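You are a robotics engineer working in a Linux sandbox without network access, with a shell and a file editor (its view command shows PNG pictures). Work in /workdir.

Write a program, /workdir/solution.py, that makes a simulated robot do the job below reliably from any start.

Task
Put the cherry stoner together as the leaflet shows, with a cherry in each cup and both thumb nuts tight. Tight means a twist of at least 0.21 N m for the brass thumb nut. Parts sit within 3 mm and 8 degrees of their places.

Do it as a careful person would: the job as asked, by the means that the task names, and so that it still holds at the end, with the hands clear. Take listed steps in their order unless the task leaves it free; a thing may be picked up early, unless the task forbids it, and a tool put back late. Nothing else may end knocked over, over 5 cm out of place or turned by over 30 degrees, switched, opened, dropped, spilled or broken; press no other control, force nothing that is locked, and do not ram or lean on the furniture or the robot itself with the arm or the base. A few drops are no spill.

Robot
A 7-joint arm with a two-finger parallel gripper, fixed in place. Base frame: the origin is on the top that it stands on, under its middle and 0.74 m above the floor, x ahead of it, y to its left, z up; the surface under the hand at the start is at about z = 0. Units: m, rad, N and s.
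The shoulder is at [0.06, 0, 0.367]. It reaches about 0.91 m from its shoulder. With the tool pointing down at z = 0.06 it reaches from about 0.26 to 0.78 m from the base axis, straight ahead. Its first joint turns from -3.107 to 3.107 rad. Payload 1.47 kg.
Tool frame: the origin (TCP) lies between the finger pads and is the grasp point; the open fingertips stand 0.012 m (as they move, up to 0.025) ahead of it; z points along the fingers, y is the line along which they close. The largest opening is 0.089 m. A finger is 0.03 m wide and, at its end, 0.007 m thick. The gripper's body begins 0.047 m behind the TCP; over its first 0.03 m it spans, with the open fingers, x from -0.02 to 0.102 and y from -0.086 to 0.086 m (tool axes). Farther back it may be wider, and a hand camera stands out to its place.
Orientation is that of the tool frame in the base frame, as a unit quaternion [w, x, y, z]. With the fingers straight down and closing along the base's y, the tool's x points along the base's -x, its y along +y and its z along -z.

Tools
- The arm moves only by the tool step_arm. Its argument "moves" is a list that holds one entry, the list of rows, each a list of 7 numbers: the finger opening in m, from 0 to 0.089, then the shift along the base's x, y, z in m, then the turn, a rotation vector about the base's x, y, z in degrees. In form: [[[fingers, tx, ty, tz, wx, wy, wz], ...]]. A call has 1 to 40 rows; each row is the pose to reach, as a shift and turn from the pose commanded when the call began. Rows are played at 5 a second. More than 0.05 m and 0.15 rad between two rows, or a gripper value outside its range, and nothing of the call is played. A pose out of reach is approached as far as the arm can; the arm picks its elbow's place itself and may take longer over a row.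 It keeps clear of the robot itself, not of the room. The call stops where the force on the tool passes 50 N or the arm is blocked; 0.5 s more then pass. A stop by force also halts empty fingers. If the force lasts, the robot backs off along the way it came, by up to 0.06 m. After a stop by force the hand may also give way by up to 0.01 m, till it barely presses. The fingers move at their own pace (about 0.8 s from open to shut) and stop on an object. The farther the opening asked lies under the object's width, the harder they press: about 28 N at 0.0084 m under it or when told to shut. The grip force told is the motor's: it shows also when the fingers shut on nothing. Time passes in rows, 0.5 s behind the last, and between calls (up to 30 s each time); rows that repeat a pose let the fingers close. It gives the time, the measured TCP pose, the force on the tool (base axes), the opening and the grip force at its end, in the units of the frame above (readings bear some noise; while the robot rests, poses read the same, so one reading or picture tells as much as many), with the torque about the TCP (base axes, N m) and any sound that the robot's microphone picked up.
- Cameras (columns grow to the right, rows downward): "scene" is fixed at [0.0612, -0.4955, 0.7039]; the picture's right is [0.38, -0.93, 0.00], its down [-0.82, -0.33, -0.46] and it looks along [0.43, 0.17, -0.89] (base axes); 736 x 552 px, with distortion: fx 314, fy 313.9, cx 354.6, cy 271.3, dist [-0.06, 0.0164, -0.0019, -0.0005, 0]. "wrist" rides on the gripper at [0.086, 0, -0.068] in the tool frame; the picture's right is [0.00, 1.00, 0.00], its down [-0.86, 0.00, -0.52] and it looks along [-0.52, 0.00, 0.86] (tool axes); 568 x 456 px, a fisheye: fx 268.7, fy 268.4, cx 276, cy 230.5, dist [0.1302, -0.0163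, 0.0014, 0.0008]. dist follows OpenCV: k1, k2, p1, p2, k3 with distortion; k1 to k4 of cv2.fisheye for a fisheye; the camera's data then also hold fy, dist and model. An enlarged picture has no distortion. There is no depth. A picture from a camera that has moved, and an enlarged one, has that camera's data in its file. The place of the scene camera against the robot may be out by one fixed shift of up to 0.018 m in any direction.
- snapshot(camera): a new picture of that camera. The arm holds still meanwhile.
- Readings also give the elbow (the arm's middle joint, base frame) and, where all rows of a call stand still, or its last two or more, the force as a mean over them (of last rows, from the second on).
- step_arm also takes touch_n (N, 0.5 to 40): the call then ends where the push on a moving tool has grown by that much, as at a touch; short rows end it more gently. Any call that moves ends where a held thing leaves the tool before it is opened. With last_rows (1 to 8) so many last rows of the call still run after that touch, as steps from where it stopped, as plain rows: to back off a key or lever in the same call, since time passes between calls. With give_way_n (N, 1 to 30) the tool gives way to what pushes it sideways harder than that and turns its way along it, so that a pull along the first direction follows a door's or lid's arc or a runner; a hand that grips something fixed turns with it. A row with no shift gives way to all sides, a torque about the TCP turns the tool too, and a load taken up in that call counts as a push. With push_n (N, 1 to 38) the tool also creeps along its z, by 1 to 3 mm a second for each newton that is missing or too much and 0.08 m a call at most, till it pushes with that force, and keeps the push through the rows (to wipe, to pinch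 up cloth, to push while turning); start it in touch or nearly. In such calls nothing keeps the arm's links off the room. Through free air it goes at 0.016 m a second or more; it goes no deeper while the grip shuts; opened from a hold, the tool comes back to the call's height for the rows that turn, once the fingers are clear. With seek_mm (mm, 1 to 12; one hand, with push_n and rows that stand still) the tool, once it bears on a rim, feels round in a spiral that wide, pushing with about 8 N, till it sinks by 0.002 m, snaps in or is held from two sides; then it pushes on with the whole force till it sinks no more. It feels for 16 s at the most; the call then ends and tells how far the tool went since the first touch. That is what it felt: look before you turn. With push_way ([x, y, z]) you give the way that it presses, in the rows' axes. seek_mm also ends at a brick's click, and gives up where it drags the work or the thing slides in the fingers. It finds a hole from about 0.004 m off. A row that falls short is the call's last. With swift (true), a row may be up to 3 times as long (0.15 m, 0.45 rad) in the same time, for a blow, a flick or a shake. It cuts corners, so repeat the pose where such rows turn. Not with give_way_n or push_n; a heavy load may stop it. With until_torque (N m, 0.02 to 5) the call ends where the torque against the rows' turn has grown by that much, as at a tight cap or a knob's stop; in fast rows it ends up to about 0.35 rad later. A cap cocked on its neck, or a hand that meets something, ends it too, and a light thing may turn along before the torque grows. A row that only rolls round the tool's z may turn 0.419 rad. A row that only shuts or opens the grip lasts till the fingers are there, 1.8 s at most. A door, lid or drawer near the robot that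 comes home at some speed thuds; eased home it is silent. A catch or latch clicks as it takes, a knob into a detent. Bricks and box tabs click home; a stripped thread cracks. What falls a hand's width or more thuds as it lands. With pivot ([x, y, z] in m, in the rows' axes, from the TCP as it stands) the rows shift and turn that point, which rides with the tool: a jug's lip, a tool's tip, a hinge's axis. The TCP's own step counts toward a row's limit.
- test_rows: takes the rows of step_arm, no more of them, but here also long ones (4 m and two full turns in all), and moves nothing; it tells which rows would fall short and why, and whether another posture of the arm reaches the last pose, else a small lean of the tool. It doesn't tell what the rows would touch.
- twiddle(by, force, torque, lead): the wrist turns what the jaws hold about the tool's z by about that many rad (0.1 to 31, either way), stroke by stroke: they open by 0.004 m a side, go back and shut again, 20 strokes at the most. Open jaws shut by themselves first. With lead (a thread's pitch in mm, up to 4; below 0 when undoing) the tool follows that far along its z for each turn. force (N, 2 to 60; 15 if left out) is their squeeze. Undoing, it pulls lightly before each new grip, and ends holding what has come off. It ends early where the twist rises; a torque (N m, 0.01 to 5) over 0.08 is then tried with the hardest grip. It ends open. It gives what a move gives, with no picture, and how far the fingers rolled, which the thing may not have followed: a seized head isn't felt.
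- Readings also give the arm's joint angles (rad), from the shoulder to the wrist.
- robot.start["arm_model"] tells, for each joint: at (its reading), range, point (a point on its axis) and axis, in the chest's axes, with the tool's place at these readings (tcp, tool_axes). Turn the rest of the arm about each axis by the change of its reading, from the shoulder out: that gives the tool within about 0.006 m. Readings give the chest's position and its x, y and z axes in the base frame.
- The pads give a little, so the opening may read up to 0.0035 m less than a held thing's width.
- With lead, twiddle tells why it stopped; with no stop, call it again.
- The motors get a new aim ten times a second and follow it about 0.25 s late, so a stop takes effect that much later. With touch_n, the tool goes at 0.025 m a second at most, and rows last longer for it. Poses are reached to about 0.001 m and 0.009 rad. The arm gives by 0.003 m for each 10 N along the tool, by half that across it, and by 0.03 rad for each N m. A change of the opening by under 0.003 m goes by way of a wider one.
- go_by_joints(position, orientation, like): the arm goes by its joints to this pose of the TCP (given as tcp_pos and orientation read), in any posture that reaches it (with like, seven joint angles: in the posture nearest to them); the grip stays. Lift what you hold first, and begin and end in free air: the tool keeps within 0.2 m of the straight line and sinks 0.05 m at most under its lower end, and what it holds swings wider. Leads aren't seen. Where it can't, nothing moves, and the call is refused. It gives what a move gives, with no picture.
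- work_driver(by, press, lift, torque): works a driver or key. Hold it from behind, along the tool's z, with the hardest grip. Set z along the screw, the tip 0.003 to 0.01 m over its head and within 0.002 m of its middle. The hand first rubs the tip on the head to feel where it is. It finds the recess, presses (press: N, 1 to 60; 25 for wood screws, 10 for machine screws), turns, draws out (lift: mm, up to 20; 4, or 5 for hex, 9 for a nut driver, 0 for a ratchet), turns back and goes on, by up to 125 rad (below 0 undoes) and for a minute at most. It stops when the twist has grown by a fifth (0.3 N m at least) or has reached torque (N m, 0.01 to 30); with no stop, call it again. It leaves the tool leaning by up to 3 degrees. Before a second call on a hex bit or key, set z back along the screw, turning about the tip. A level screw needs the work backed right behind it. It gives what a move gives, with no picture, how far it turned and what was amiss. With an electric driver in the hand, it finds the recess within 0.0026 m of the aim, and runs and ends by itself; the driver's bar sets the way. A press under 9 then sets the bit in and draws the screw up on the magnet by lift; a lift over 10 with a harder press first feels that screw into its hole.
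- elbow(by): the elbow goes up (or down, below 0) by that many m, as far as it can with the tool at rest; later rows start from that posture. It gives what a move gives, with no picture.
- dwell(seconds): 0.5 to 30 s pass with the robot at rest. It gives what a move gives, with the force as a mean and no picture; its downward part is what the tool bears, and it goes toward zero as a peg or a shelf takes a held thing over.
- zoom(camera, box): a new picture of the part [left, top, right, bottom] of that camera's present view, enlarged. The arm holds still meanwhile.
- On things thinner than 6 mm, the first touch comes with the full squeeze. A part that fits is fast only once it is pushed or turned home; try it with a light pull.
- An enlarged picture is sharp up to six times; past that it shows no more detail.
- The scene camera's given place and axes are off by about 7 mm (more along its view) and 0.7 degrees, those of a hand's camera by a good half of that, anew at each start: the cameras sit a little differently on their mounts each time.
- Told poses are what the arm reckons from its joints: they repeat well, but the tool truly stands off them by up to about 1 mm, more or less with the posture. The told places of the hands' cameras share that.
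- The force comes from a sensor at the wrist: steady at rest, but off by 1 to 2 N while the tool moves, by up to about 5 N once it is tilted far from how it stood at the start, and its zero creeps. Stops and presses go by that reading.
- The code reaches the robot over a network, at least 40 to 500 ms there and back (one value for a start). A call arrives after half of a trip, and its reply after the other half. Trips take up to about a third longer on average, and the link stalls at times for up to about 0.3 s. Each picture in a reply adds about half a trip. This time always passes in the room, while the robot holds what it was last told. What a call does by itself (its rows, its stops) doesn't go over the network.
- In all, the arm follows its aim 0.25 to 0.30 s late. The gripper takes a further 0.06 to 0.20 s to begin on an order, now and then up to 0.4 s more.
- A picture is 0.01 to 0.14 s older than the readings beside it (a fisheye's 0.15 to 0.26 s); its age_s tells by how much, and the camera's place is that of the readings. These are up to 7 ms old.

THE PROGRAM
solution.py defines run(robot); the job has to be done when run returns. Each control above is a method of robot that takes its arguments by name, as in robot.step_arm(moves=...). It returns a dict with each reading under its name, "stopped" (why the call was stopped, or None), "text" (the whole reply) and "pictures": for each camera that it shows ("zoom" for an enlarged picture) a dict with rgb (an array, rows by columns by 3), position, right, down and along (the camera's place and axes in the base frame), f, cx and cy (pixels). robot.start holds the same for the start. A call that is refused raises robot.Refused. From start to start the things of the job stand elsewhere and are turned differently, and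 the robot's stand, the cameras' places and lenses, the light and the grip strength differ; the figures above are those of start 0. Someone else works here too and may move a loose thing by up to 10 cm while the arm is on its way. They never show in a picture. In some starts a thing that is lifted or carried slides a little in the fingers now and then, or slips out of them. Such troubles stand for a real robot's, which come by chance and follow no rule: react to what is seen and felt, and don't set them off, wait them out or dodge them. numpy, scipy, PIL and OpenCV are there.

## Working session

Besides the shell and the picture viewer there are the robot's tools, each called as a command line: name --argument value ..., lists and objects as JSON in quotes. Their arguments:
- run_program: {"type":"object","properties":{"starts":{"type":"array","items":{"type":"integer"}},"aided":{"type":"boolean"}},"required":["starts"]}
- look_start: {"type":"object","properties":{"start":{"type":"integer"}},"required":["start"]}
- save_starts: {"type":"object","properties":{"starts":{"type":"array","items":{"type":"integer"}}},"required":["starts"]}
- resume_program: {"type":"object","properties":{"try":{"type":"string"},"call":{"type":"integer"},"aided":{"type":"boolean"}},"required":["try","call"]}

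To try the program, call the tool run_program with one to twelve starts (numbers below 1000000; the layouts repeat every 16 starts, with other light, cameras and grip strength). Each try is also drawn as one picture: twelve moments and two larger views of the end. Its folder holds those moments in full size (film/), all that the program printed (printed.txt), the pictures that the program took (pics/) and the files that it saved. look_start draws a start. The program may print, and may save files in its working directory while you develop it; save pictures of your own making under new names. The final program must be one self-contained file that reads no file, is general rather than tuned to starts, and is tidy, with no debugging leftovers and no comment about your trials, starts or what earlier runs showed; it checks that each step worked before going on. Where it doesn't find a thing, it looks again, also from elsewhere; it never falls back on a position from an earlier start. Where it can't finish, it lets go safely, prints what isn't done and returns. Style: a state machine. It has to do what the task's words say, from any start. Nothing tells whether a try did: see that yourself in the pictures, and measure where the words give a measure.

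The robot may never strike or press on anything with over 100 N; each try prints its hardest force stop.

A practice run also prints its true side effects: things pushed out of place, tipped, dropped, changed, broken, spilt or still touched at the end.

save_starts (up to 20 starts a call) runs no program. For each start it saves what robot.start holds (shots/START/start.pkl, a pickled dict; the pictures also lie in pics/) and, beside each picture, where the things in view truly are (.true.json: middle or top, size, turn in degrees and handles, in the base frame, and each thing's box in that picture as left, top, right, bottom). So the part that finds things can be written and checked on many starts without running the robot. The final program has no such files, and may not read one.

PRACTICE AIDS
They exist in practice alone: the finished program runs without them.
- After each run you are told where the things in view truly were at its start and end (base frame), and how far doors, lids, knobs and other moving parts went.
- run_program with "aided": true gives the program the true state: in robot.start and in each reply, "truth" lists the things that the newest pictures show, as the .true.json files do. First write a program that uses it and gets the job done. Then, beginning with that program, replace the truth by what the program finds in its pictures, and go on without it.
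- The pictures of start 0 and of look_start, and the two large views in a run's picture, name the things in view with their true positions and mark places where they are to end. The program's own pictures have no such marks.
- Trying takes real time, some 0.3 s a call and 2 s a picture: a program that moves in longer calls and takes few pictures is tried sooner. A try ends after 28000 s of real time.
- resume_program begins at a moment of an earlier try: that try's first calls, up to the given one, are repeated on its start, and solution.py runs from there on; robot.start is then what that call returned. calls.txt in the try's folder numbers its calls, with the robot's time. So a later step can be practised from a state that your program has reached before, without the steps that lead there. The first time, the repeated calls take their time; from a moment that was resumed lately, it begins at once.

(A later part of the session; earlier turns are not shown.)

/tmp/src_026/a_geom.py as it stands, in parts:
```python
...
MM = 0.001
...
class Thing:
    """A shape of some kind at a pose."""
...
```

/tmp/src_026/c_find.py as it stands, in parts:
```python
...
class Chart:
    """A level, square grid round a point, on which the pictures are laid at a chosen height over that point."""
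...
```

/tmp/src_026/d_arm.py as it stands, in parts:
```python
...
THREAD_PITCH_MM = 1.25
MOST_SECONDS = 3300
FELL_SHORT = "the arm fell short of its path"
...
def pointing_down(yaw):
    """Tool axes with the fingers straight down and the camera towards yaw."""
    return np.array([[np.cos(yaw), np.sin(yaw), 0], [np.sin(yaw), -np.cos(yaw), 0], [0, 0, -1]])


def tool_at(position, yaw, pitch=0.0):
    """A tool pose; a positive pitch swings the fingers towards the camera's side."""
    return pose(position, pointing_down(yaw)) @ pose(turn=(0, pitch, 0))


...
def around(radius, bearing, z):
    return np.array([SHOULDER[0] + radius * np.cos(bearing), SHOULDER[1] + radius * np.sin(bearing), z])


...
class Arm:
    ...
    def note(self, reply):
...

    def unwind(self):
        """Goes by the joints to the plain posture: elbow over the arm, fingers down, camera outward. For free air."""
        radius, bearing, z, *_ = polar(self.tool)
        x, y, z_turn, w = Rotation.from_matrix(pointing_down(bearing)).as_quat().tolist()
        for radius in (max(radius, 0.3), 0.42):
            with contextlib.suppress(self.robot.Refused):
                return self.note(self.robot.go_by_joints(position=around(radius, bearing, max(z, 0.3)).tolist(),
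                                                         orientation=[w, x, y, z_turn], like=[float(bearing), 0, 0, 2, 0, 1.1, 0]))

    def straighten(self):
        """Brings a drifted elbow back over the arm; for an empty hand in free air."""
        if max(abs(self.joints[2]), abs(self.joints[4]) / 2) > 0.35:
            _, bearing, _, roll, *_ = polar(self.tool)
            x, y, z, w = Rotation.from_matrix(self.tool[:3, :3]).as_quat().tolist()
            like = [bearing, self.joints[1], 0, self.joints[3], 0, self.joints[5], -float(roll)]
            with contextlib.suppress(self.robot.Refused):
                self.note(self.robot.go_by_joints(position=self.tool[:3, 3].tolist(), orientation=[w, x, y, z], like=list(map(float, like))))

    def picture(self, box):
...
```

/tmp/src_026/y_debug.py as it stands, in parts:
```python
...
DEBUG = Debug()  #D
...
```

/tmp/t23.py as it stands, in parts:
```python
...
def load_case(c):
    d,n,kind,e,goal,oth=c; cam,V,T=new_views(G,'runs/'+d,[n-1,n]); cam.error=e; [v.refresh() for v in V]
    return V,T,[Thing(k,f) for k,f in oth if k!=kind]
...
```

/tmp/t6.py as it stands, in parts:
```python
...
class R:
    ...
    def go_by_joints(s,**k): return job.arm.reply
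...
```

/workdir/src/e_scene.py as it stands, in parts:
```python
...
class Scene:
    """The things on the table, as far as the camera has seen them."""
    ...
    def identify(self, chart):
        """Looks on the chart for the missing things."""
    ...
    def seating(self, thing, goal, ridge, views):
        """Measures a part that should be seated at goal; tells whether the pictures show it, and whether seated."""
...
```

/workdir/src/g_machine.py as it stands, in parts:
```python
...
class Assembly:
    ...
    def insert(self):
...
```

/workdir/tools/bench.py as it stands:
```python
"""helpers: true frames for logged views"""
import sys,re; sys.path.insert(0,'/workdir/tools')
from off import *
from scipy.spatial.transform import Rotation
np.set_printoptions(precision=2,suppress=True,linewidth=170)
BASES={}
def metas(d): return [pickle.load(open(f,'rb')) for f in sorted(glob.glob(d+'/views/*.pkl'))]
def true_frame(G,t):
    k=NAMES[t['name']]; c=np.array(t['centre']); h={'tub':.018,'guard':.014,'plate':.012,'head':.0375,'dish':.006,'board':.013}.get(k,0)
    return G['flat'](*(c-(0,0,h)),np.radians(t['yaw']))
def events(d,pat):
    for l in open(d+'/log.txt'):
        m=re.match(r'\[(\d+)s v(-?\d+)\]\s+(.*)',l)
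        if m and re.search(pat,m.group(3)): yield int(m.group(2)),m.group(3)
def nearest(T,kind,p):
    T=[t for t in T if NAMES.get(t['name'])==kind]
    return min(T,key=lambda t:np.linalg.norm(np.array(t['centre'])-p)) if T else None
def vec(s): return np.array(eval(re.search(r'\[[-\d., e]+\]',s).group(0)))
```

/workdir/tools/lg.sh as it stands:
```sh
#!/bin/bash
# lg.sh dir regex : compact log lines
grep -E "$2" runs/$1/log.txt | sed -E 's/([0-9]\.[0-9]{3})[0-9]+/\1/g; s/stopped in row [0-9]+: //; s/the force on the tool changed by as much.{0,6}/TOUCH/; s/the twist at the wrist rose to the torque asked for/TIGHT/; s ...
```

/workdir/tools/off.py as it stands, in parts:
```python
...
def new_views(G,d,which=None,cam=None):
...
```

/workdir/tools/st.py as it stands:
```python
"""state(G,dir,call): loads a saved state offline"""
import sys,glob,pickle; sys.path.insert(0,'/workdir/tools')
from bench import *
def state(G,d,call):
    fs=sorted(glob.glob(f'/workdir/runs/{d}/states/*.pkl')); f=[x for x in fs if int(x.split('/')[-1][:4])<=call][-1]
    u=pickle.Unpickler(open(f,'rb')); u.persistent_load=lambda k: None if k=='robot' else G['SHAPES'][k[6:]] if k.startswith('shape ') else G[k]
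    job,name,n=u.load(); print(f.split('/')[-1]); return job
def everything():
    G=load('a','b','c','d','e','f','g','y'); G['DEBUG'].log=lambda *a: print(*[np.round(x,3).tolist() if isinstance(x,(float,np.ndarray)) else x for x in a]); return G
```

```bash
cd /workdir && cat > /tmp/t24.py <<'EOF'
import sys; sys.path.insert(0,'/workdir/tools')
from st import *
G=everything(); globals().update({k:v for k,v in G.items() if not k.startswith('__')})
job=state(G,'025_start93',257); sc=job.scene; sc.last_known={}
cam,V,T=new_views(G,'runs/025_start93',[57,58,59,60])
th=job.thing; th.frame=job.arm.tool@job.held.hold; sc.loose=[t for t in sc.loose if t is not th]
print(th.position, [ (t['centre'],t.get('tilt')) for t in T if 'tub' in t['name']])
sc.last_known['tub']=th; DEBUG.last_truth=T
sc.identify(Chart(V,th.position*(1,1,0),0.25))
EOF
python /tmp/t24.py 2>&1 | tail -12
cat > /tmp/t25.py <<'EOF'
import sys; sys.path.insert(0,'/tmp')
from t23 import *
import time
sc=Scene(None)
for c in cases:
    d,n,kind,e,goal,oth=c
    V,T,others=load_case(c); t=nearest(T,kind,goal[:3,3]); DEBUG.last_truth=T
    sc.fixed=others; print(d,kind,t['centre'][2],t['tilt'],end=' ')
    t0=time.time(); L=[]; DEBUG.log=lambda *a: L.append([np.round(x,2).tolist() if isinstance(x,(float,np.ndarray)) else x for x in a])
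    r=sc.seating(Thing(kind,goal),goal,(6 if kind=='guard' else 7.5)*MM,V); print(r,L[0][1],len(L),f'{time.time()-t0:.1f}s')
EOF
python /tmp/t25.py 2>&1 | tail -40
```

```text
0257_recover.pkl
[ 0.54 -0.23  0.04] [([0.543, -0.226, 0.032], 4)]
  cand tub 0.6 0.707 [0.542, -0.227, 0.01] 0.0 True
  cand tub 0.559 0.377 [0.375, -0.259, 0.015] 0.38 False
found tub [0.542, -0.227, 0.01] ERR[-0.9, -0.8, -4.0] lean 0.0/4 yaw 0.5
025_start81 tub 0.028 0 (True, np.True_) [0.89, 0.69] 3 0.4s
025_start81 guard 0.069 4 (True, np.False_) [0.6, 0.83] 2 0.4s
025_start83 tub 0.028 0 (True, np.True_) [0.89, 0.68] 3 0.5s
025_start83 guard 0.066 0 (True, np.True_) [0.8, 0.6] 2 0.4s
025_start84 tub 0.028 0 (True, np.True_) [0.85, 0.61] 3 0.5s
025_start84 guard 0.069 4 (True, np.False_) [0.64, 0.79] 2 0.4s
025_start86 tub 0.028 0 (True, np.True_) [0.83, 0.57] 3 0.4s
025_start86 guard 0.066 0 (True, np.True_) [0.91, 0.57] 2 0.4s
025_start87 tub 0.028 0 (True, np.True_) [0.87, 0.64] 3 0.4s
025_start87 guard 0.066 0 (True, np.True_) [0.88, 0.57] 2 0.4s
025_start88 tub 0.028 0 (True, np.True_) [0.84, 0.6] 3 0.4s
025_start88 guard 0.066 0 (True, np.True_) [0.77, 0.62] 2 0.4s
025_start92 tub 0.028 0 (True, np.True_) [0.65, 0.66] 3 0.4s
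025_start92 guard 0.066 0 (True, np.True_) [0.69, 0.55] 2 0.4s
025_start92 guard 0.066 0 (True, np.True_) [0.74, 0.6] 2 0.3s
025_start94 tub 0.028 0 (True, np.True_) [0.88, 0.59] 3 0.4s
025_start94 guard 0.066 0 (True, np.True_) [0.77, 0.57] 2 0.3s
025_start95 tub 0.028 0 (True, np.True_) [0.87, 0.57] 3 0.4s
025_start95 guard 0.066 0 (True, np.True_) [0.69, 0.51] 2 0.4s
023_start64 tub 0.028 0 (True, np.True_) [0.86, 0.6] 3 0.4s
023_start64 guard 0.066 0 (True, np.True_) [0.8, 0.59] 2 0.4s
023_start65 tub 0.028 0 (True, np.True_) [0.86, 0.65] 3 0.4s
023_start65 guard 0.066 0 (True, np.True_) [0.82, 0.61] 2 0.4s
023_start66 tub 0.028 0 (True, np.True_) [0.83, 0.58] 3 0.4s
023_start66 guard 0.066 0 (True, np.True_) [0.6, 0.5] 2 0.4s
023_start66 guard 0.066 0 (True, np.True_) [0.61, 0.51] 2 0.4s
023_start67 tub 0.028 0 (True, np.True_) [0.8, 0.65] 3 0.4s
023_start67 guard 0.066 0 (True, np.True_) [0.79, 0.58] 2 0.4s
023_start69 tub 0.028 0 (True, np.True_) [0.82, 0.56] 3 0.4s
023_start69 guard 0.066 0 (True, np.True_) [0.74, 0.63] 2 0.4s
023_start70 tub 0.028 0 (True, np.True_) [0.8, 0.64] 3 0.4s
023_start70 guard 0.066 0 (True, np.True_) [0.77, 0.65] 2 0.4s
023_start73 tub 0.028 0 (True, np.True_) [0.89, 0.55] 3 0.4s
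023_start73 guard 0.066 0 (True, np.True_) [0.73, 0.54] 2 0.4s
023_start74 tub 0.028 0 (True, np.True_) [0.79, 0.61] 3 0.5s
023_start74 guard 0.066 0 (True, np.True_) [0.85, 0.56] 2 0.4s
023_start75 tub 0.028 0 (True, np.True_) [0.71, 0.55] 3 0.4s
023_start75 guard 0.066 0 (True, np.True_) [0.86, 0.61] 2 0.4s
023_start76 tub 0.028 0 (True, np.True_) [0.85, 0.6] 3 0.5s
023_start76 guard 0.066 0 (True, np.True_) [0.75, 0.57] 2 0.4s
```

```bash
cd /workdir && python tools/build.py final && awk 'length>125 {print FILENAME": "FNR": "length": "$0}' solution.py; sed -i 's/^MOST_SECONDS = 3300/MOST_SECONDS = 2700/' src/d_arm.py; python - <<'EOF'
def sub(path, old, new):
    s=open(path).read(); assert s.count(old)==1, (path, old, s.count(old)); open(path,'w').write(s.replace(old,new))
D='/workdir/src/d_arm.py'
sub(D,'''                return self.note(self.robot.go_by_joints(position=around(radius, bearing, max(z, 0.3)).tolist(),
                                                         orientation=[w, x, y, z_turn], like=[float(bearing), 0, 0, 2, 0, 1.1, 0]))
''','''                goal = tool_at(around(radius, bearing, max(z, 0.3)), bearing)
                return self.go_by_joints(goal, [bearing, 0, 0, 2, 0, 1.1, 0])
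''')
sub(D,'''        x, y, z_turn, w = Rotation.from_matrix(pointing_down(bearing)).as_quat().tolist()
''','')
sub(D,'''            x, y, z, w = Rotation.from_matrix(self.tool[:3, :3]).as_quat().tolist()
            like = [bearing, self.joints[1], 0, self.joints[3], 0, self.joints[5], -float(roll)]
            with contextlib.suppress(self.robot.Refused):
                self.note(self.robot.go_by_joints(position=self.tool[:3, 3].tolist(), orientation=[w, x, y, z], like=list(map(float, like))))
''','''            with contextlib.suppress(self.robot.Refused):
                self.go_by_joints(self.tool, [bearing, self.joints[1], 0, self.joints[3], 0, self.joints[5], -roll])
''')
sub(D,'''    def unwind(self):''','''    def go_by_joints(self, goal, like):
        x, y, z, w = Rotation.from_matrix(goal[:3, :3]).as_quat().tolist()
        self.note(self.robot.go_by_joints(position=goal[:3, 3].tolist(), orientation=[w, x, y, z], like=list(map(float, like))))

    def unwind(self):''')
EOF
python tools/build.py && python tools/names.py
```

```text
1976 lines 103242 bytes
solution.py: 933: 131:                                                          orientation=[w, x, y, z_turn], like=[float(bearing), 0, 0, 2, 0, 1.1, 0]))
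solution.py: 942: 141:                 self.note(self.robot.go_by_joints(position=self.tool[:3, 3].tolist(), orientation=[w, x, y, z], like=list(map(float, like))))
solution.py: 1349: 128:             yield frame @ pose(turn=(roll, 0, 0)) @ tool, cost + 2 * abs(pitch) + 8 * abs(roll) + 150 * (max(sinks) * MM - sink)
2054 lines 110410 bytes
undefined ['RESUME']
unused ['last_truth', 'persistent_id', 'persistent_load', 'rgb', 'sys', 'time', 'truth']
unknown attrs []
long lines [930, 1361]
```

run_program --starts '[96,97,98,100,101,103,105,106,107,108,109,110]' --aided true

```text
start 96: the program ran to its end; ended at 1545 s after 1192 calls; force stops 0; side effects: none; picture: runs/027_start96/film.png
truly, at the start (base frame, m): white stone tub middle [0.625, -0.074, 0.018], turned 167.0 degrees; white cup plate middle [0.584, -0.38, 0.012], turned 176.0 degrees; ripe cherry middle [0.23, -0.217, 0.014], turned -148.0 degrees; ripe cherry middle [0.187, -0.244, 0.014], turned -81.0 degrees; ripe cherry middle [0.145, -0.27, 0.014], turned -14.0 degrees; ripe cherry middle [0.206, -0.171, 0.014], turned 53.0 degrees; ripe cherry middle [0.16, -0.197, 0.014], turned 120.0 degrees; ripe cherry middle [0.115, -0.225, 0.014], turned -173.0 degrees; clear splash guard middle [0.772, -0.411, 0.014], turned -175.0 degrees; red punch head middle [0.316, -0.387, 0.038], turned 175.0 degrees; coil spring middle [0.103, -0.468, 0.007], turned 9.0 degrees; coil spring middle [0.151, -0.491, 0.025], turned 150.0 degrees; brass thumb nut middle [0.481, -0.222, 0.018], turned 123.0 degrees; brass thumb nut middle [0.13, -0.161, 0.008], turned 20.0 degrees
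truly, at the end (base frame, m): white stone tub middle [0.439, -0.224, 0.028], turned -180.0 degrees; white cup plate middle [0.44, -0.226, 0.058], turned -180.0 degrees; ripe cherry middle [0.402, -0.246, 0.063], turned -124.0 degrees; ripe cherry middle [0.44, -0.245, 0.063], turned -31.0 degrees; ripe cherry middle [0.478, -0.246, 0.062], turned 24.0 degrees; ripe cherry middle [0.402, -0.206, 0.063], turned 88.0 degrees; ripe cherry middle [0.44, -0.206, 0.063], turned -178.0 degrees; ripe cherry middle [0.478, -0.206, 0.063], turned 128.0 degrees; clear splash guard middle [0.44, -0.226, 0.066], turned 0.0 degrees; red punch head middle [0.44, -0.226, 0.121], turned 180.0 degrees; coil spring middle [0.529, -0.226, 0.095], turned -150.0 degrees; brass thumb nut middle [0.352, -0.225, 0.136], turned -33.0 degrees; brass thumb nut middle [0.13, -0.161, 0.008], turned 20.0 degrees
Stopped, since no nut was found. Not done: nut, nut

start 97: the program ran to its end; ended at 1440 s after 861 calls; force stops 0; side effects: none; picture: runs/027_start97/film.png
truly, at the start (base frame, m): white stone tub middle [0.552, 0.302, 0.018], turned -69.0 degrees; white cup plate middle [0.621, 0.082, 0.012], turned 33.0 degrees; ripe cherry middle [0.336, -0.068, 0.014], turned -135.0 degrees; ripe cherry middle [0.301, -0.105, 0.014], turned -68.0 degrees; ripe cherry middle [0.266, -0.14, 0.014], turned -1.0 degrees; ripe cherry middle [0.302, -0.029, 0.014], turned 66.0 degrees; ripe cherry middle [0.264, -0.065, 0.014], turned 133.0 degrees; ripe cherry middle [0.227, -0.103, 0.014], turned -160.0 degrees; clear splash guard middle [0.786, 0.2, 0.014], turned -128.0 degrees; red punch head middle [0.442, -0.087, 0.038], turned -139.0 degrees; coil spring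 middle [0.464, -0.177, 0.025], turned 170.0 degrees; coil spring middle [0.469, 0.012, 0.007], turned -137.0 degrees; brass thumb nut middle [0.412, -0.277, 0.008], turned -61.0 degrees; brass thumb nut middle [0.255, 0.017, 0.008], turned -146.0 degrees
truly, at the end (base frame, m): white stone tub middle [0.436, 0.116, 0.028], turned -135.0 degrees; white cup plate middle [0.435, 0.116, 0.058], turned 45.0 degrees; ripe cherry middle [0.394, 0.103, 0.062], turned 22.0 degrees; ripe cherry middle [0.421, 0.13, 0.062], turned -17.0 degrees; ripe cherry middle [0.449, 0.157, 0.062], turned 111.0 degrees; ripe cherry middle [0.422, 0.074, 0.062], turned 43.0 degrees; ripe cherry middle [0.45, 0.102, 0.062], turned -146.0 degrees; ripe cherry middle [0.476, 0.129, 0.063], turned -88.0 degrees; clear splash guard middle [0.437, 0.116, 0.066], turned -135.0 degrees; red punch head middle [0.435, 0.116, 0.121], turned -135.0 degrees; coil spring middle [0.373, 0.054, 0.095], turned -151.0 degrees; brass thumb nut middle [0.373, 0.054, 0.135], turned -139.0 degrees; brass thumb nut middle [0.497, 0.179, 0.135], turned -101.0 degrees; shallow cherry dish middle [0.283, -0.085, 0.006], turned -135.0 degrees
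The stoner is put together and both nuts are tight.

start 98: the program ran to its end; ended at 1595 s after 879 calls; force stops 0; side effects: none; picture: runs/027_start98/film.png
truly, at the start (base frame, m): white stone tub middle [0.667, -0.172, 0.018], turned -23.0 degrees; white cup plate middle [0.563, -0.315, 0.012], turned 174.0 degrees; ripe cherry middle [0.229, -0.239, 0.014], turned 169.0 degrees; ripe cherry middle [0.179, -0.23, 0.014], turned -124.0 degrees; ripe cherry middle [0.13, -0.22, 0.014], turned -57.0 degrees; ripe cherry middle [0.242, -0.189, 0.014], turned 10.0 degrees; ripe cherry middle [0.191, -0.177, 0.014], turned 77.0 degrees; ripe cherry middle [0.139, -0.167, 0.014], turned 144.0 degrees; clear splash guard middle [0.756, -0.373, 0.014], turned -179.0 degrees; red punch head middle [0.348, -0.299, 0.038], turned 97.0 degrees; coil spring middle [0.056, -0.409, 0.025], turned 166.0 degrees; coil spring middle [0.122, -0.374, 0.037], turned -75.0 degrees; brass thumb nut middle [0.004, -0.385, 0.008], turned 91.0 degrees; brass thumb nut middle [0.256, -0.377, 0.008], turned 63.0 degrees; stoner leaflet middle [0.444, -0.52, 0.133], turned -179.0 degrees; peg board middle [0.163, -0.39, 0.013], turned 176.0 degrees
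truly, at the end (base frame, m): white stone tub middle [0.44, -0.175, 0.028], turned 0.0 degrees; white cup plate middle [0.441, -0.175, 0.058], turned -180.0 degrees; ripe cherry middle [0.478, -0.195, 0.062], turned -25.0 degrees; ripe cherry middle [0.44, -0.195, 0.063], turned -45.0 degrees; ripe cherry middle [0.402, -0.196, 0.063], turned 19.0 degrees; ripe cherry middle [0.478, -0.155, 0.063], turned 7.0 degrees; ripe cherry middle [0.441, -0.156, 0.062], turned 161.0 degrees; ripe cherry middle [0.404, -0.156, 0.063], turned -167.0 degrees; clear splash guard middle [0.441, -0.175, 0.066], turned 0.0 degrees; red punch head middle [0.44, -0.174, 0.121], turned 180.0 degrees; coil spring middle [0.352, -0.175, 0.095], turned -144.0 degrees; brass thumb nut middle [0.528, -0.175, 0.135], turned 83.0 degrees; brass thumb nut middle [0.352, -0.175, 0.135], turned 121.0 degrees; shallow cherry dish middle [0.185, -0.204, 0.006], turned 168.0 degrees
The stoner is put together and both nuts are tight.

start 100: the program ran to its end; ended at 2082 s after 1054 calls; force stops 0; side effects: none; picture: runs/027_start100/film.png
truly, at the start (base frame, m): white stone tub middle [0.698, -0.077, 0.018], turned -146.0 degrees; white cup plate middle [0.549, -0.381, 0.012], turned 171.0 degrees; ripe cherry middle [0.208, -0.221, 0.014], turned -171.0 degrees; ripe cherry middle [0.158, -0.229, 0.014], turned -104.0 degrees; ripe cherry middle [0.108, -0.237, 0.014], turned -37.0 degrees; ripe cherry middle [0.203, -0.169, 0.014], turned 30.0 degrees; ripe cherry middle [0.151, -0.175, 0.014], turned 97.0 degrees; ripe cherry middle [0.099, -0.183, 0.014], turned 164.0 degrees; clear splash guard middle [0.726, -0.311, 0.014], turned 95.0 degrees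; red punch head middle [0.315, -0.367, 0.038], turned -180.0 degrees; coil spring middle [0.085, -0.327, 0.025], turned -170.0 degrees; coil spring middle [0.416, -0.432, 0.025], turned 104.0 degrees; brass thumb nut middle [0.366, -0.292, 0.009], turned -22.0 degrees; brass thumb nut middle [0.235, -0.442, 0.008], turned 151.0 degrees
truly, at the end (base frame, m): white stone tub middle [0.441, -0.225, 0.028], turned 180.0 degrees; white cup plate middle [0.44, -0.224, 0.058], turned -180.0 degrees; ripe cherry middle [0.402, -0.244, 0.062], turned -114.0 degrees; ripe cherry middle [0.44, -0.244, 0.063], turned -33.0 degrees; ripe cherry middle [0.478, -0.245, 0.062], turned 20.0 degrees; ripe cherry middle [0.402, -0.204, 0.063], turned -102.0 degrees; ripe cherry middle [0.441, -0.204, 0.062], turned 149.0 degrees; ripe cherry middle [0.478, -0.204, 0.062], turned -151.0 degrees; clear splash guard middle [0.441, -0.224, 0.066], turned 180.0 degrees; red punch head middle [0.44, -0.225, 0.121], turned 180.0 degrees; coil spring middle [0.352, -0.225, 0.095], turned -139.0 degrees; brass thumb nut middle [0.352, -0.225, 0.135], turned 67.0 degrees; brass thumb nut middle [0.528, -0.225, 0.135], turned 102.0 degrees; shallow cherry dish middle [0.154, -0.202, 0.006], turned -172.0 degrees
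The stoner is put together and both nuts are tight.

start 101: the program ran to its end; ended at 1600 s after 893 calls; force stops 0; side effects: none; picture: runs/027_start101/film.png
truly, at the start (base frame, m): white stone tub middle [0.72, -0.179, 0.018], turned 52.0 degrees; white cup plate middle [0.549, -0.381, 0.012], turned 180.0 degrees; ripe cherry middle [0.209, -0.274, 0.014], turned 150.0 degrees; ripe cherry middle [0.165, -0.249, 0.014], turned -143.0 degrees; ripe cherry middle [0.122, -0.224, 0.014], turned -76.0 degrees; ripe cherry middle [0.238, -0.231, 0.014], turned -9.0 degrees; ripe cherry middle [0.194, -0.203, 0.014], turned 58.0 degrees; ripe cherry middle [0.148, -0.177, 0.014], turned 125.0 degrees; clear splash guard middle [0.752, -0.394, 0.014], turned -170.0 degrees; red punch head middle [0.31, -0.375, 0.038], turned 180.0 degrees; coil spring middle [0.315, -0.457, 0.025], turned 160.0 degrees; coil spring middle [0.082, -0.497, 0.037], turned 4.0 degrees; brass thumb nut middle [0.373, -0.445, 0.008], turned -29.0 degrees; brass thumb nut middle [0.009, -0.437, 0.008], turned -81.0 degrees; shallow cherry dish middle [0.179, -0.227, 0.006], turned 149.0 degrees; cherry glaze bottle middle [-0.005, -0.29, 0.064], turned -172.0 degrees
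truly, at the end (base frame, m): white stone tub middle [0.441, -0.225, 0.028], turned 0.0 degrees; white cup plate middle [0.44, -0.225, 0.058], turned 180.0 degrees; ripe cherry middle [0.402, -0.205, 0.062], turned -26.0 degrees; ripe cherry middle [0.44, -0.205, 0.062], turned 27.0 degrees; ripe cherry middle [0.477, -0.205, 0.062], turned 20.0 degrees; ripe cherry middle [0.401, -0.245, 0.062], turned -12.0 degrees; ripe cherry middle [0.44, -0.245, 0.062], turned 157.0 degrees; ripe cherry middle [0.478, -0.245, 0.062], turned 145.0 degrees; clear splash guard middle [0.441, -0.224, 0.066], turned 0.0 degrees; red punch head middle [0.44, -0.226, 0.121], turned -180.0 degrees; brass thumb nut middle [0.528, -0.225, 0.135], turned -136.0 degrees; brass thumb nut middle [0.352, -0.225, 0.135], turned -133.0 degrees; shallow cherry dish middle [0.179, -0.227, 0.006], turned 149.0 degrees
The stoner is put together and both nuts are tight.

start 103: the program ran to its end; ended at 1730 s after 944 calls; force stops 0; side effects: none; picture: runs/027_start103/film.png
truly, at the start (base frame, m): white stone tub middle [0.551, 0.007, 0.018], turned -33.0 degrees; white cup plate middle [0.533, -0.303, 0.012], turned -173.0 degrees; ripe cherry middle [0.246, -0.248, 0.014], turned 178.0 degrees; ripe cherry middle [0.195, -0.247, 0.014], turned -115.0 degrees; ripe cherry middle [0.145, -0.245, 0.014], turned -48.0 degrees; ripe cherry middle [0.251, -0.196, 0.014], turned 19.0 degrees; ripe cherry middle [0.199, -0.193, 0.014], turned 86.0 degrees; ripe cherry middle [0.146, -0.191, 0.014], turned 153.0 degrees; clear splash guard middle [0.744, -0.416, 0.014], turned 38.0 degrees; red punch head middle [0.359, -0.313, 0.038], turned -95.0 degrees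; coil spring middle [0.248, -0.37, 0.025], turned -143.0 degrees; coil spring middle [0.053, -0.275, 0.025], turned 118.0 degrees; brass thumb nut middle [0.039, -0.356, 0.008], turned -93.0 degrees; brass thumb nut middle [0.216, -0.113, 0.008], turned 29.0 degrees
truly, at the end (base frame, m): white stone tub middle [0.44, -0.175, 0.028], turned 0.0 degrees; white cup plate middle [0.441, -0.175, 0.058], turned -180.0 degrees; ripe cherry middle [0.402, -0.155, 0.062], turned -63.0 degrees; ripe cherry middle [0.44, -0.155, 0.062], turned -69.0 degrees; ripe cherry middle [0.478, -0.155, 0.063], turned -13.0 degrees; ripe cherry middle [0.402, -0.195, 0.062], turned -12.0 degrees; ripe cherry middle [0.441, -0.195, 0.062], turned 169.0 degrees; ripe cherry middle [0.479, -0.194, 0.062], turned -131.0 degrees; clear splash guard middle [0.441, -0.176, 0.066], turned -180.0 degrees; red punch head middle [0.439, -0.175, 0.121], turned 0.0 degrees; brass thumb nut middle [0.352, -0.175, 0.135], turned -2.0 degrees; brass thumb nut middle [0.528, -0.175, 0.135], turned 149.0 degrees; shallow cherry dish middle [0.197, -0.22, 0.006], turned 177.0 degrees
The stoner is put together and both nuts are tight.

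start 105: the program ran to its end; ended at 1477 s after 892 calls; force stops 0; side effects: none; picture: runs/027_start105/film.png
truly, at the start (base frame, m): white stone tub middle [0.76, -0.102, 0.018], turned -169.0 degrees; white cup plate middle [0.638, -0.343, 0.012], turned 180.0 degrees; ripe cherry middle [0.359, -0.174, 0.014], turned -173.0 degrees; ripe cherry middle [0.309, -0.181, 0.014], turned -106.0 degrees; ripe cherry middle [0.259, -0.188, 0.014], turned -39.0 degrees; ripe cherry middle [0.355, -0.122, 0.014], turned 28.0 degrees; ripe cherry middle [0.303, -0.127, 0.014], turned 95.0 degrees; ripe cherry middle [0.251, -0.134, 0.014], turned 162.0 degrees; clear splash guard middle [0.835, -0.306, 0.014], turned 156.0 degrees; red punch head middle [0.406, -0.328, 0.038], turned 180.0 degrees; coil spring middle [0.293, -0.467, 0.025], turned -40.0 degrees; coil spring middle [0.445, -0.384, 0.025], turned 165.0 degrees; brass thumb nut middle [0.501, -0.248, 0.008], turned 125.0 degrees; brass thumb nut middle [0.177, -0.452, 0.008], turned 44.0 degrees
truly, at the end (base frame, m): white stone tub middle [0.54, -0.175, 0.028], turned -180.0 degrees; white cup plate middle [0.541, -0.175, 0.058], turned -180.0 degrees; ripe cherry middle [0.503, -0.195, 0.062], turned -110.0 degrees; ripe cherry middle [0.54, -0.195, 0.063], turned -38.0 degrees; ripe cherry middle [0.579, -0.195, 0.062], turned 32.0 degrees; ripe cherry middle [0.503, -0.155, 0.063], turned 78.0 degrees; ripe cherry middle [0.541, -0.155, 0.062], turned 156.0 degrees; ripe cherry middle [0.579, -0.155, 0.062], turned 125.0 degrees; clear splash guard middle [0.541, -0.174, 0.066], turned -180.0 degrees; red punch head middle [0.539, -0.175, 0.121], turned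 180.0 degrees; coil spring middle [0.452, -0.176, 0.095], turned -70.0 degrees; brass thumb nut middle [0.628, -0.175, 0.135], turned 175.0 degrees; brass thumb nut middle [0.452, -0.175, 0.135], turned 20.0 degrees; shallow cherry dish middle [0.306, -0.154, 0.006], turned -173.0 degrees
The stoner is put together and both nuts are tight.

start 106: the program ran to its end; ended at 1651 s after 974 calls; force stops 0; side effects: none; picture: runs/027_start106/film.png
truly, at the start (base frame, m): white stone tub middle [0.751, -0.095, 0.018], turned 149.0 degrees; white cup plate middle [0.595, -0.347, 0.012], turned 180.0 degrees; ripe cherry middle [0.273, -0.172, 0.014], turned 179.0 degrees; ripe cherry middle [0.222, -0.172, 0.014], turned -114.0 degrees; ripe cherry middle [0.172, -0.171, 0.014], turned -47.0 degrees; ripe cherry middle [0.276, -0.12, 0.014], turned 20.0 degrees; ripe cherry middle [0.224, -0.118, 0.014], turned 87.0 degrees; ripe cherry middle [0.171, -0.117, 0.014], turned 154.0 degrees; clear splash guard middle [0.786, -0.316, 0.014], turned -59.0 degrees; red punch head middle [0.346, -0.333, 0.038], turned 179.0 degrees; coil spring middle [0.215, -0.409, 0.025], turned 19.0 degrees; coil spring middle [0.451, -0.403, 0.025], turned 72.0 degrees; brass thumb nut middle [0.374, -0.155, 0.011], turned 139.0 degrees; brass thumb nut middle [0.195, -0.066, 0.008], turned 64.0 degrees; shallow cherry dish middle [0.223, -0.145, 0.006], turned 179.0 degrees
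truly, at the end (base frame, m): white stone tub middle [0.491, -0.174, 0.028], turned 180.0 degrees; white cup plate middle [0.49, -0.175, 0.058], turned 180.0 degrees; ripe cherry middle [0.452, -0.195, 0.062], turned -131.0 degrees; ripe cherry middle [0.49, -0.195, 0.063], turned -35.0 degrees; ripe cherry middle [0.528, -0.196, 0.062], turned 21.0 degrees; ripe cherry middle [0.453, -0.155, 0.063], turned 76.0 degrees; ripe cherry middle [0.49, -0.156, 0.063], turned 149.0 degrees; ripe cherry middle [0.53, -0.155, 0.063], turned -154.0 degrees; clear splash guard middle [0.489, -0.175, 0.066], turned 0.0 degrees; red punch head middle [0.491, -0.175, 0.121], turned 180.0 degrees; coil spring middle [0.402, -0.175, 0.095], turned 89.0 degrees; coil spring middle [0.578, -0.175, 0.095], turned -19.0 degrees; brass thumb nut middle [0.402, -0.175, 0.135], turned -174.0 degrees; brass thumb nut middle [0.578, -0.175, 0.135], turned -4.0 degrees; shallow cherry dish middle [0.223, -0.145, 0.006], turned 179.0 degrees
The stoner is put together and both nuts are tight.

start 107: the program ran to its end; ended at 1608 s after 936 calls; force stops 0; side effects: none; picture: runs/027_start107/film.png
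truly, at the start (base frame, m): white stone tub middle [0.62, 0.402, 0.018], turned -59.0 degrees; white cup plate middle [0.649, 0.202, 0.012], turned -138.0 degrees; ripe cherry middle [0.303, 0.048, 0.014], turned -127.0 degrees; ripe cherry middle [0.273, 0.007, 0.014], turned -60.0 degrees; ripe cherry middle [0.243, -0.033, 0.014], turned 7.0 degrees; ripe cherry middle [0.264, 0.082, 0.014], turned 74.0 degrees; ripe cherry middle [0.231, 0.041, 0.014], turned 141.0 degrees; ripe cherry middle [0.199, -0.001, 0.014], turned -152.0 degrees; clear splash guard middle [0.816, 0.356, 0.014], turned -26.0 degrees; red punch head middle [0.467, 0.034, 0.038], turned -153.0 degrees; coil spring middle [0.307, -0.149, 0.037], turned 91.0 degrees; coil spring middle [0.306, 0.165, 0.025], turned 2.0 degrees; brass thumb nut middle [0.367, 0.133, 0.008], turned 164.0 degrees; brass thumb nut middle [0.491, -0.142, 0.008], turned -99.0 degrees; shallow cherry dish middle [0.252, 0.024, 0.006], turned -128.0 degrees; stoner leaflet middle [0.724, 0.013, 0.133], turned -138.0 degrees
truly, at the end (base frame, m): white stone tub middle [0.47, 0.223, 0.028], turned -135.0 degrees; white cup plate middle [0.471, 0.223, 0.058], turned -135.0 degrees; ripe cherry middle [0.458, 0.182, 0.062], turned -58.0 degrees; ripe cherry middle [0.485, 0.208, 0.062], turned 20.0 degrees; ripe cherry middle [0.512, 0.235, 0.062], turned -18.0 degrees; ripe cherry middle [0.431, 0.21, 0.062], turned 123.0 degrees; ripe cherry middle [0.457, 0.237, 0.062], turned -112.0 degrees; ripe cherry middle [0.485, 0.264, 0.063], turned -137.0 degrees; clear splash guard middle [0.471, 0.222, 0.066], turned 45.0 degrees; red punch head middle [0.471, 0.223, 0.121], turned -135.0 degrees; coil spring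 middle [0.533, 0.286, 0.095], turned 150.0 degrees; coil spring middle [0.408, 0.161, 0.095], turned -5.0 degrees; brass thumb nut middle [0.408, 0.16, 0.135], turned 101.0 degrees; brass thumb nut middle [0.533, 0.285, 0.135], turned -12.0 degrees; shallow cherry dish middle [0.252, 0.024, 0.006], turned -128.0 degrees
The stoner is put together and both nuts are tight.

start 108: the program ran to its end; ended at 1657 s after 862 calls; force stops 0; side effects: none; picture: runs/027_start108/film.png
truly, at the start (base frame, m): white stone tub middle [0.622, -0.007, 0.018], turned 84.0 degrees; white cup plate middle [0.539, -0.319, 0.012], turned 179.0 degrees; ripe cherry middle [0.245, -0.245, 0.014], turned 174.0 degrees; ripe cherry middle [0.195, -0.241, 0.014], turned -119.0 degrees; ripe cherry middle [0.145, -0.235, 0.014], turned -52.0 degrees; ripe cherry middle [0.254, -0.194, 0.014], turned 15.0 degrees; ripe cherry middle [0.202, -0.187, 0.014], turned 82.0 degrees; ripe cherry middle [0.15, -0.181, 0.014], turned 149.0 degrees; clear splash guard middle [0.741, -0.375, 0.014], turned 139.0 degrees; red punch head middle [0.316, -0.334, 0.038], turned 180.0 degrees; coil spring middle [0.277, -0.405, 0.025], turned 144.0 degrees; coil spring middle [0.034, -0.39, 0.025], turned 89.0 degrees; brass thumb nut middle [0.213, -0.1, 0.008], turned -11.0 degrees; brass thumb nut middle [0.152, -0.096, 0.008], turned 93.0 degrees
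truly, at the end (base frame, m): white stone tub middle [0.44, -0.175, 0.028], turned 0.0 degrees; white cup plate middle [0.44, -0.174, 0.058], turned 180.0 degrees; ripe cherry middle [0.402, -0.154, 0.062], turned -24.0 degrees; ripe cherry middle [0.439, -0.155, 0.062], turned -1.0 degrees; ripe cherry middle [0.478, -0.155, 0.063], turned 24.0 degrees; ripe cherry middle [0.402, -0.195, 0.062], turned 2.0 degrees; ripe cherry middle [0.44, -0.194, 0.062], turned 174.0 degrees; ripe cherry middle [0.479, -0.194, 0.063], turned -164.0 degrees; clear splash guard middle [0.44, -0.175, 0.066], turned 0.0 degrees; red punch head middle [0.439, -0.176, 0.121], turned 180.0 degrees; coil spring middle [0.352, -0.174, 0.095], turned -155.0 degrees; coil spring middle [0.529, -0.176, 0.095], turned 164.0 degrees; brass thumb nut middle [0.528, -0.175, 0.135], turned -24.0 degrees; brass thumb nut middle [0.352, -0.175, 0.135], turned -5.0 degrees; shallow cherry dish middle [0.198, -0.214, 0.006], turned 173.0 degrees
The stoner is put together and both nuts are tight.

start 109: the program ran to its end; ended at 1734 s after 1035 calls; force stops 0; side effects: none; picture: runs/027_start109/film.png
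truly, at the start (base frame, m): white stone tub middle [0.796, -0.094, 0.018], turned 38.0 degrees; white cup plate middle [0.633, -0.373, 0.012], turned -179.0 degrees; ripe cherry middle [0.335, -0.283, 0.014], turned -180.0 degrees; ripe cherry middle [0.284, -0.284, 0.014], turned -113.0 degrees; ripe cherry middle [0.234, -0.284, 0.014], turned -46.0 degrees; ripe cherry middle [0.338, -0.231, 0.014], turned 21.0 degrees; ripe cherry middle [0.285, -0.23, 0.014], turned 88.0 degrees; ripe cherry middle [0.233, -0.23, 0.014], turned 155.0 degrees; clear splash guard middle [0.825, -0.329, 0.014], turned -59.0 degrees; red punch head middle [0.412, -0.381, 0.038], turned 177.0 degrees; coil spring middle [0.544, -0.294, 0.025], turned -20.0 degrees; coil spring middle [0.423, -0.273, 0.007], turned 6.0 degrees; brass thumb nut middle [0.259, -0.16, 0.008], turned -166.0 degrees; brass thumb nut middle [0.259, -0.503, 0.008], turned 116.0 degrees; shallow cherry dish middle [0.285, -0.257, 0.006], turned 180.0 degrees
truly, at the end (base frame, m): white stone tub middle [0.54, -0.224, 0.028], turned 0.0 degrees; white cup plate middle [0.539, -0.224, 0.058], turned 180.0 degrees; ripe cherry middle [0.501, -0.204, 0.063], turned -78.0 degrees; ripe cherry middle [0.539, -0.205, 0.062], turned -21.0 degrees; ripe cherry middle [0.577, -0.205, 0.062], turned 15.0 degrees; ripe cherry middle [0.501, -0.245, 0.063], turned -17.0 degrees; ripe cherry middle [0.54, -0.245, 0.062], turned 161.0 degrees; ripe cherry middle [0.578, -0.244, 0.063], turned -173.0 degrees; clear splash guard middle [0.539, -0.224, 0.066], turned 0.0 degrees; red punch head middle [0.54, -0.225, 0.121], turned -180.0 degrees; coil spring middle [0.451, -0.225, 0.095], turned -154.0 degrees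; brass thumb nut middle [0.628, -0.225, 0.135], turned -177.0 degrees; brass thumb nut middle [0.452, -0.225, 0.135], turned 169.0 degrees; shallow cherry dish middle [0.285, -0.257, 0.006], turned 180.0 degrees
The stoner is put together and both nuts are tight.

start 110: the program ran to its end; ended at 1542 s after 932 calls; force stops 0; side effects: none; picture: runs/027_start110/film.png
truly, at the start (base frame, m): white stone tub middle [0.719, -0.228, 0.018], turned -132.0 degrees; white cup plate middle [0.542, -0.39, 0.012], turned -172.0 degrees; ripe cherry middle [0.226, -0.296, 0.014], turned 173.0 degrees; ripe cherry middle [0.175, -0.291, 0.014], turned -120.0 degrees; ripe cherry middle [0.126, -0.285, 0.014], turned -53.0 degrees; ripe cherry middle [0.235, -0.244, 0.014], turned 14.0 degrees; ripe cherry middle [0.183, -0.237, 0.014], turned 81.0 degrees; ripe cherry middle [0.131, -0.231, 0.014], turned 148.0 degrees; clear splash guard middle [0.751, -0.403, 0.014], turned -111.0 degrees; red punch head middle [0.31, -0.375, 0.038], turned 180.0 degrees; coil spring middle [0.385, -0.231, 0.035], turned 113.0 degrees; coil spring middle [0.319, -0.29, 0.025], turned -160.0 degrees; brass thumb nut middle [0.29, -0.448, 0.008], turned -149.0 degrees; brass thumb nut middle [0.251, -0.159, 0.008], turned -136.0 degrees; peg board middle [0.128, -0.4, 0.013], turned -180.0 degrees; cherry glaze bottle middle [-0.005, -0.29, 0.064], turned -172.0 degrees
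truly, at the end (base frame, m): white stone tub middle [0.441, -0.225, 0.028], turned 180.0 degrees; white cup plate middle [0.441, -0.226, 0.058], turned -180.0 degrees; ripe cherry middle [0.402, -0.206, 0.062], turned 135.0 degrees; ripe cherry middle [0.44, -0.205, 0.063], turned -50.0 degrees; ripe cherry middle [0.478, -0.206, 0.063], turned 9.0 degrees; ripe cherry middle [0.402, -0.246, 0.062], turned -9.0 degrees; ripe cherry middle [0.441, -0.246, 0.062], turned 158.0 degrees; ripe cherry middle [0.478, -0.245, 0.062], turned 153.0 degrees; clear splash guard middle [0.441, -0.226, 0.066], turned 180.0 degrees; red punch head middle [0.441, -0.226, 0.121], turned 180.0 degrees; brass thumb nut middle [0.352, -0.225, 0.135], turned 34.0 degrees; brass thumb nut middle [0.528, -0.225, 0.135], turned -130.0 degrees; shallow cherry dish middle [0.18, -0.264, 0.006], turned 173.0 degrees
The stoner is put together and both nuts are tight.
```

```bash
cd /workdir; cp solution.py /tmp/solution_027.py; cp -r src /tmp/src_027; for d in runs/027_start*; do echo "== $d"; grep -h SETBACK $d/log.txt | cut -c1-170; done; tools/lg.sh 027_start96 'nut|> survey|camera|base' 160 | head -120
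```

```text
== runs/027_start100
[889s v99] SETBACK insert guard the guard does not go in [0.439, -0.2692, 0.1187] 
[1034s v109] SETBACK insert guard the guard does not go in [0.4392, -0.2698, 0.1192] 
[1654s v155] SETBACK carry nut a move was stopped: stopped in row 8: the held thing left the tool; the commanded pose is now the measured one [0.3587, -0.3902, 0.0767] 
== runs/027_start101
[220s v39] SETBACK lift plate the plate did not come up [0.5485, -0.3822, 0.0804] 
== runs/027_start103
[1150s v139] SETBACK check nut the nut does not sit right [0.4477, -0.2521, 0.3326] 
== runs/027_start105
[639s v99] SETBACK reach guard the guard does not lie as it did [0.6892, 0.0744, 0.0976] 
== runs/027_start106
[206s v38] SETBACK carry tub a move was stopped: stopped in row 5: the held thing left the tool; the commanded pose is now the measured one [0.653, -0.1713, 0.1979] 
[1257s v151] SETBACK reach nut the nut does not lie as it did [0.1996, -0.0557, 0.0319] 
[1274s v153] SETBACK locate nut the nut is not where it was seen [0.2195, -0.1877, 0.2497] 
== runs/027_start107
== runs/027_start108
== runs/027_start109
[808s v115] SETBACK locate spring the spring is not where it was seen [0.5536, -0.3852, 0.245] 
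[860s v121] SETBACK locate spring the spring is not where it was seen [0.3564, -0.4792, 0.2675] 
[889s v127] SETBACK plan spring there is no way to grip the spring [0.4454, -0.1687, 0.2558] 
== runs/027_start110
== runs/027_start96
[185s v37] SETBACK carry tub a move was stopped: stopped in row 3: the held thing left the tool; the commanded pose is now the measured one [0.5402, -0.1281, 0.1964] 
[1161s v148] SETBACK plan nut there is no way to grip the nut [0.0575, -0.2489, 0.2556] 
[1170s v150] SETBACK plan nut there is no way to grip the nut [0.2424, -0.17, 0.2561] 
[1180s v152] SETBACK plan nut there is no way to grip the nut [0.0584, -0.2492, 0.2553] 
[1203s v158] SETBACK plan nut there is no way to grip the nut [0.2419, -0.1704, 0.2552] 
[1212s v160] SETBACK plan nut there is no way to grip the nut [0.0572, -0.2491, 0.2552] 
[1222s v162] SETBACK plan nut there is no way to grip the nut [0.242, -0.1702, 0.2552] 
[1242s v168] SETBACK plan nut there is no way to grip the nut [0.2421, -0.17, 0.2551] 
[1251s v170] SETBACK plan nut there is no way to grip the nut [0.0587, -0.2493, 0.2548] 
[1260s v172] SETBACK plan nut there is no way to grip the nut [0.2423, -0.1699, 0.2556] 
== runs/027_start97
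[244s v43] SETBACK reach plate the hand met something on its way to the plate [0.6216, 0.0824, 0.0491] 
== runs/027_start98
[0s v-1] > find_base None False call 0
[39s v8] base 0.852 [0.439,-0.224,-0.0] 0.082 [-0.434,-5.241,-2.708,-4.151,-2.546,2.521,-0.0,0.075,0.295,0.135,-0.442,0.557,0.0]
[39s v8] > survey None False call 28
[85s v26] cand nut 0.992 0.743 [0.479,-0.221,0.017] 0.0 True
[85s v26] cand nut 0.808 0.781 [0.128,-0.161,0.007] 0.0 True
[85s v26] found nut [0.479,-0.221,0.017] ERR[-1.1,0.1,-0.5] lean 0.0/0
[85s v26] found nut [0.128,-0.161,0.007] ERR[-1.2,-0.1,-0.5] lean 0.0/0
[85s v26] camera [0.439,-0.225,-0.0] 0.038 [-0.109,-5.480,-2.683,-4.605,-3.473,2.185,0.0,0.021,-0.167,-0.337,-0.407,0.312,0.0]
[114s v26] > locate nut False call 83
[120s v28] fit nut [0.67] [0.480,-0.222,0.017] ERR[-0.6,-0.1,-0.5] lean 0.0/0
[120s v28] > plan nut False call 89
[120s v28] > reach nut False call 90
[138s v30] > grasp nut False call 105
[141s v31] > lift nut False call 108
[144s v31] > carry nut False call 110
[150s v32] > put_down nut False call 117
[157s v32] > release nut False call 122
[160s v32] > choose nut False call 124
[918s v138] > locate nut True call 756
[924s v140] fit nut [0.73] [0.416,-0.049,0.007] ERR[0.1,-0.3,-0.5] lean 0.0/0
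[924s v140] > plan nut True call 762
[924s v140] > reach nut True call 763
[940s v142] > grasp nut True call 777
[942s v143] > lift nut True call 780
[945s v143] > carry nut True call 782
[953s v144] > insert nut True call 791
[956s v144] > tighten nut True call 793
[1144s v144] > release nut True call 797
[1147s v144] > check nut True call 799
[1154s v146] sits nut True 0.855 [-0.132,0.249,1.140] 1.255 ERR[-0.2,-0.0,0.1] lean 1.3/0
[1154s v146] > choose nut True call 805
[1154s v146] > locate nut True call 805
[1161s v148] fit nut [0.73] [0.129,-0.161,0.007] ERR[-0.7,-0.6,-0.5] lean 0.0/0
[1161s v148] > plan nut True call 811
[1161s v148] SETBACK plan nut there is no way to grip the nut [0.057,-0.248,0.255] 
[1161s v148] > recover nut False call 811
[1164s v148] > choose nut False call 812
[1165s v148] > locate nut True call 813
[1170s v150] fit nut [0.73] [0.129,-0.161,0.007] ERR[-0.4,-0.6,-0.5] lean 0.0/0
[1170s v150] > plan nut True call 819
[1170s v150] SETBACK plan nut there is no way to grip the nut [0.242,-0.17,0.256] 
[1170s v150] > recover nut False call 819
[1173s v150] > choose nut False call 820
[1175s v150] > locate nut True call 821
[1180s v152] fit nut [0.81] [0.129,-0.161,0.007] ERR[-0.6,-0.5,-0.5] lean 0.0/0
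[1180s v152] > plan nut True call 827
[1180s v152] SETBACK plan nut there is no way to grip the nut [0.058,-0.249,0.255] 
[1180s v152] > recover nut False call 827
[1195s v156] cand nut 0.588 0.765 [0.129,-0.161,0.007] 0.0 True
[1195s v156] found nut [0.129,-0.161,0.007] ERR[-0.3,-0.7,-0.5] lean 0.0/0
[1195s v156] > choose nut False call 840
[1198s v156] > locate nut True call 841
[1203s v158] fit nut [0.56] [0.128,-0.160,0.007] ERR[-1.3,0.5,-0.5] lean 0.0/0
[1203s v158] > plan nut True call 847
[1203s v158] SETBACK plan nut there is no way to grip the nut [0.241,-0.170,0.255] 
[1203s v158] > recover nut False call 847
[1206s v158] > choose nut False call 848
[1208s v158] > locate nut True call 849
[1212s v160] fit nut [0.8] [0.129,-0.161,0.007] ERR[-0.4,-0.5,-0.5] lean 0.0/0
[1212s v160] > plan nut True call 855
[1212s v160] SETBACK plan nut there is no way to grip the nut [0.057,-0.249,0.255] 
[1212s v160] > recover nut False call 855
[1215s v160] > choose nut False call 856
[1217s v160] > locate nut True call 857
[1222s v162] fit nut [0.76] [0.129,-0.161,0.007] ERR[-0.5,-0.4,-0.5] lean 0.0/0
[1222s v162] > plan nut True call 863
[1222s v162] SETBACK plan nut there is no way to grip the nut [0.242,-0.170,0.255] 
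[1222s v162] > recover nut False call 863
[1236s v166] cand nut 0.412 0.755 [0.129,-0.161,0.007] 0.0 True
[1236s v166] found nut [0.129,-0.161,0.007] ERR[-0.1,-0.7,-0.5] lean 0.0/0
[1236s v166] > choose nut False call 876
[1236s v166] > locate nut True call 876
[1242s v168] fit nut [0.76] [0.129,-0.161,0.007] ERR[-0.5,-0.3,-0.5] lean 0.0/0
[1242s v168] > plan nut True call 882
[1242s v168] SETBACK plan nut there is no way to grip the nut [0.242,-0.17,0.255] 
[1242s v168] > recover nut False call 882
[1245s v168] > choose nut False call 883
[1246s v168] > locate nut True call 884
[1251s v170] fit nut [0.8] [0.129,-0.161,0.007] ERR[-0.6,-0.6,-0.5] lean 0.0/0
[1251s v170] > plan nut True call 890
[1251s v170] SETBACK plan nut there is no way to grip the nut [0.058,-0.249,0.254] 
[1251s v170] > recover nut False call 890
[1254s v170] > choose nut False call 891
[1256s v170] > locate nut True call 892
[1260s v172] fit nut [0.74] [0.129,-0.161,0.007] ERR[-0.5,-0.6,-0.5] lean 0.0/0
[1260s v172] > plan nut True call 898
[1260s v172] SETBACK plan nut there is no way to grip the nut [0.242,-0.169,0.255] 
[1260s v172] > recover nut False call 898
[1274s v176] > choose nut False call 911
[1274s v176] > survey nut False call 911
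[1349s v204] cand nut 0.422 0.470 [-0.075,-0.378,0.007] 0.0 True
[1349s v204] cand nut 0.351 0.502 [-0.201,-0.185,0.007] 0.0 True
[1349s v204] cand nut 0.348 0.451 [-0.200,-0.264,0.007] 0.0 True
[1349s v204] > choose nut False call 995
[1356s v204] > survey nut False call 996
[1402s v222] cand nut 0.553 0.508 [-0.199,-0.188,0.007] 0.0 True
[1402s v222] cand nut 0.525 0.468 [-0.199,-0.266,0.007] 0.0 True
[1402s v222] cand nut 0.510 0.474 [-0.325,-0.217,0.007] 0.0 True
[1402s v222] cand nut 0.479 0.454 [-0.244,-0.215,0.007] 0.0 True
[1402s v222] cand nut 0.365 0.411 [-0.199,-0.251,0.007] 0.0 True
[1402s v222] > choose nut False call 1050
[1407s v222] > survey nut False call 1051
[1482s v250] cand nut 0.430 0.463 [-0.091,-0.378,0.007] 0.0 True
[1482s v250] cand nut 0.351 0.479 [-0.202,-0.185,0.007] 0.0 True
[1482s v250] cand nut 0.334 0.421 [-0.200,-0.264,0.007] 0.0 True
[1482s v250] > choose nut False call 1135
[1490s v250] > survey nut False call 1136
[1537s v268] cand nut 0.546 0.478 [-0.198,-0.188,0.007] 0.0 True
[1537s v268] cand nut 0.510 0.429 [-0.197,-0.266,0.007] 0.0 True
[1537s v268] cand nut 0.468 0.463 [-0.244,-0.216,0.007] 0.0 True
[1537s v268] cand nut 0.398 0.507 [-0.326,-0.216,0.007] 0.0 True
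[1537s v268] cand nut 0.367 0.482 [-0.197,-0.262,0.007] 0.0 True
[1537s v268] > choose nut False call 1190
[1542s v268] > give_up nut False call 1191
```

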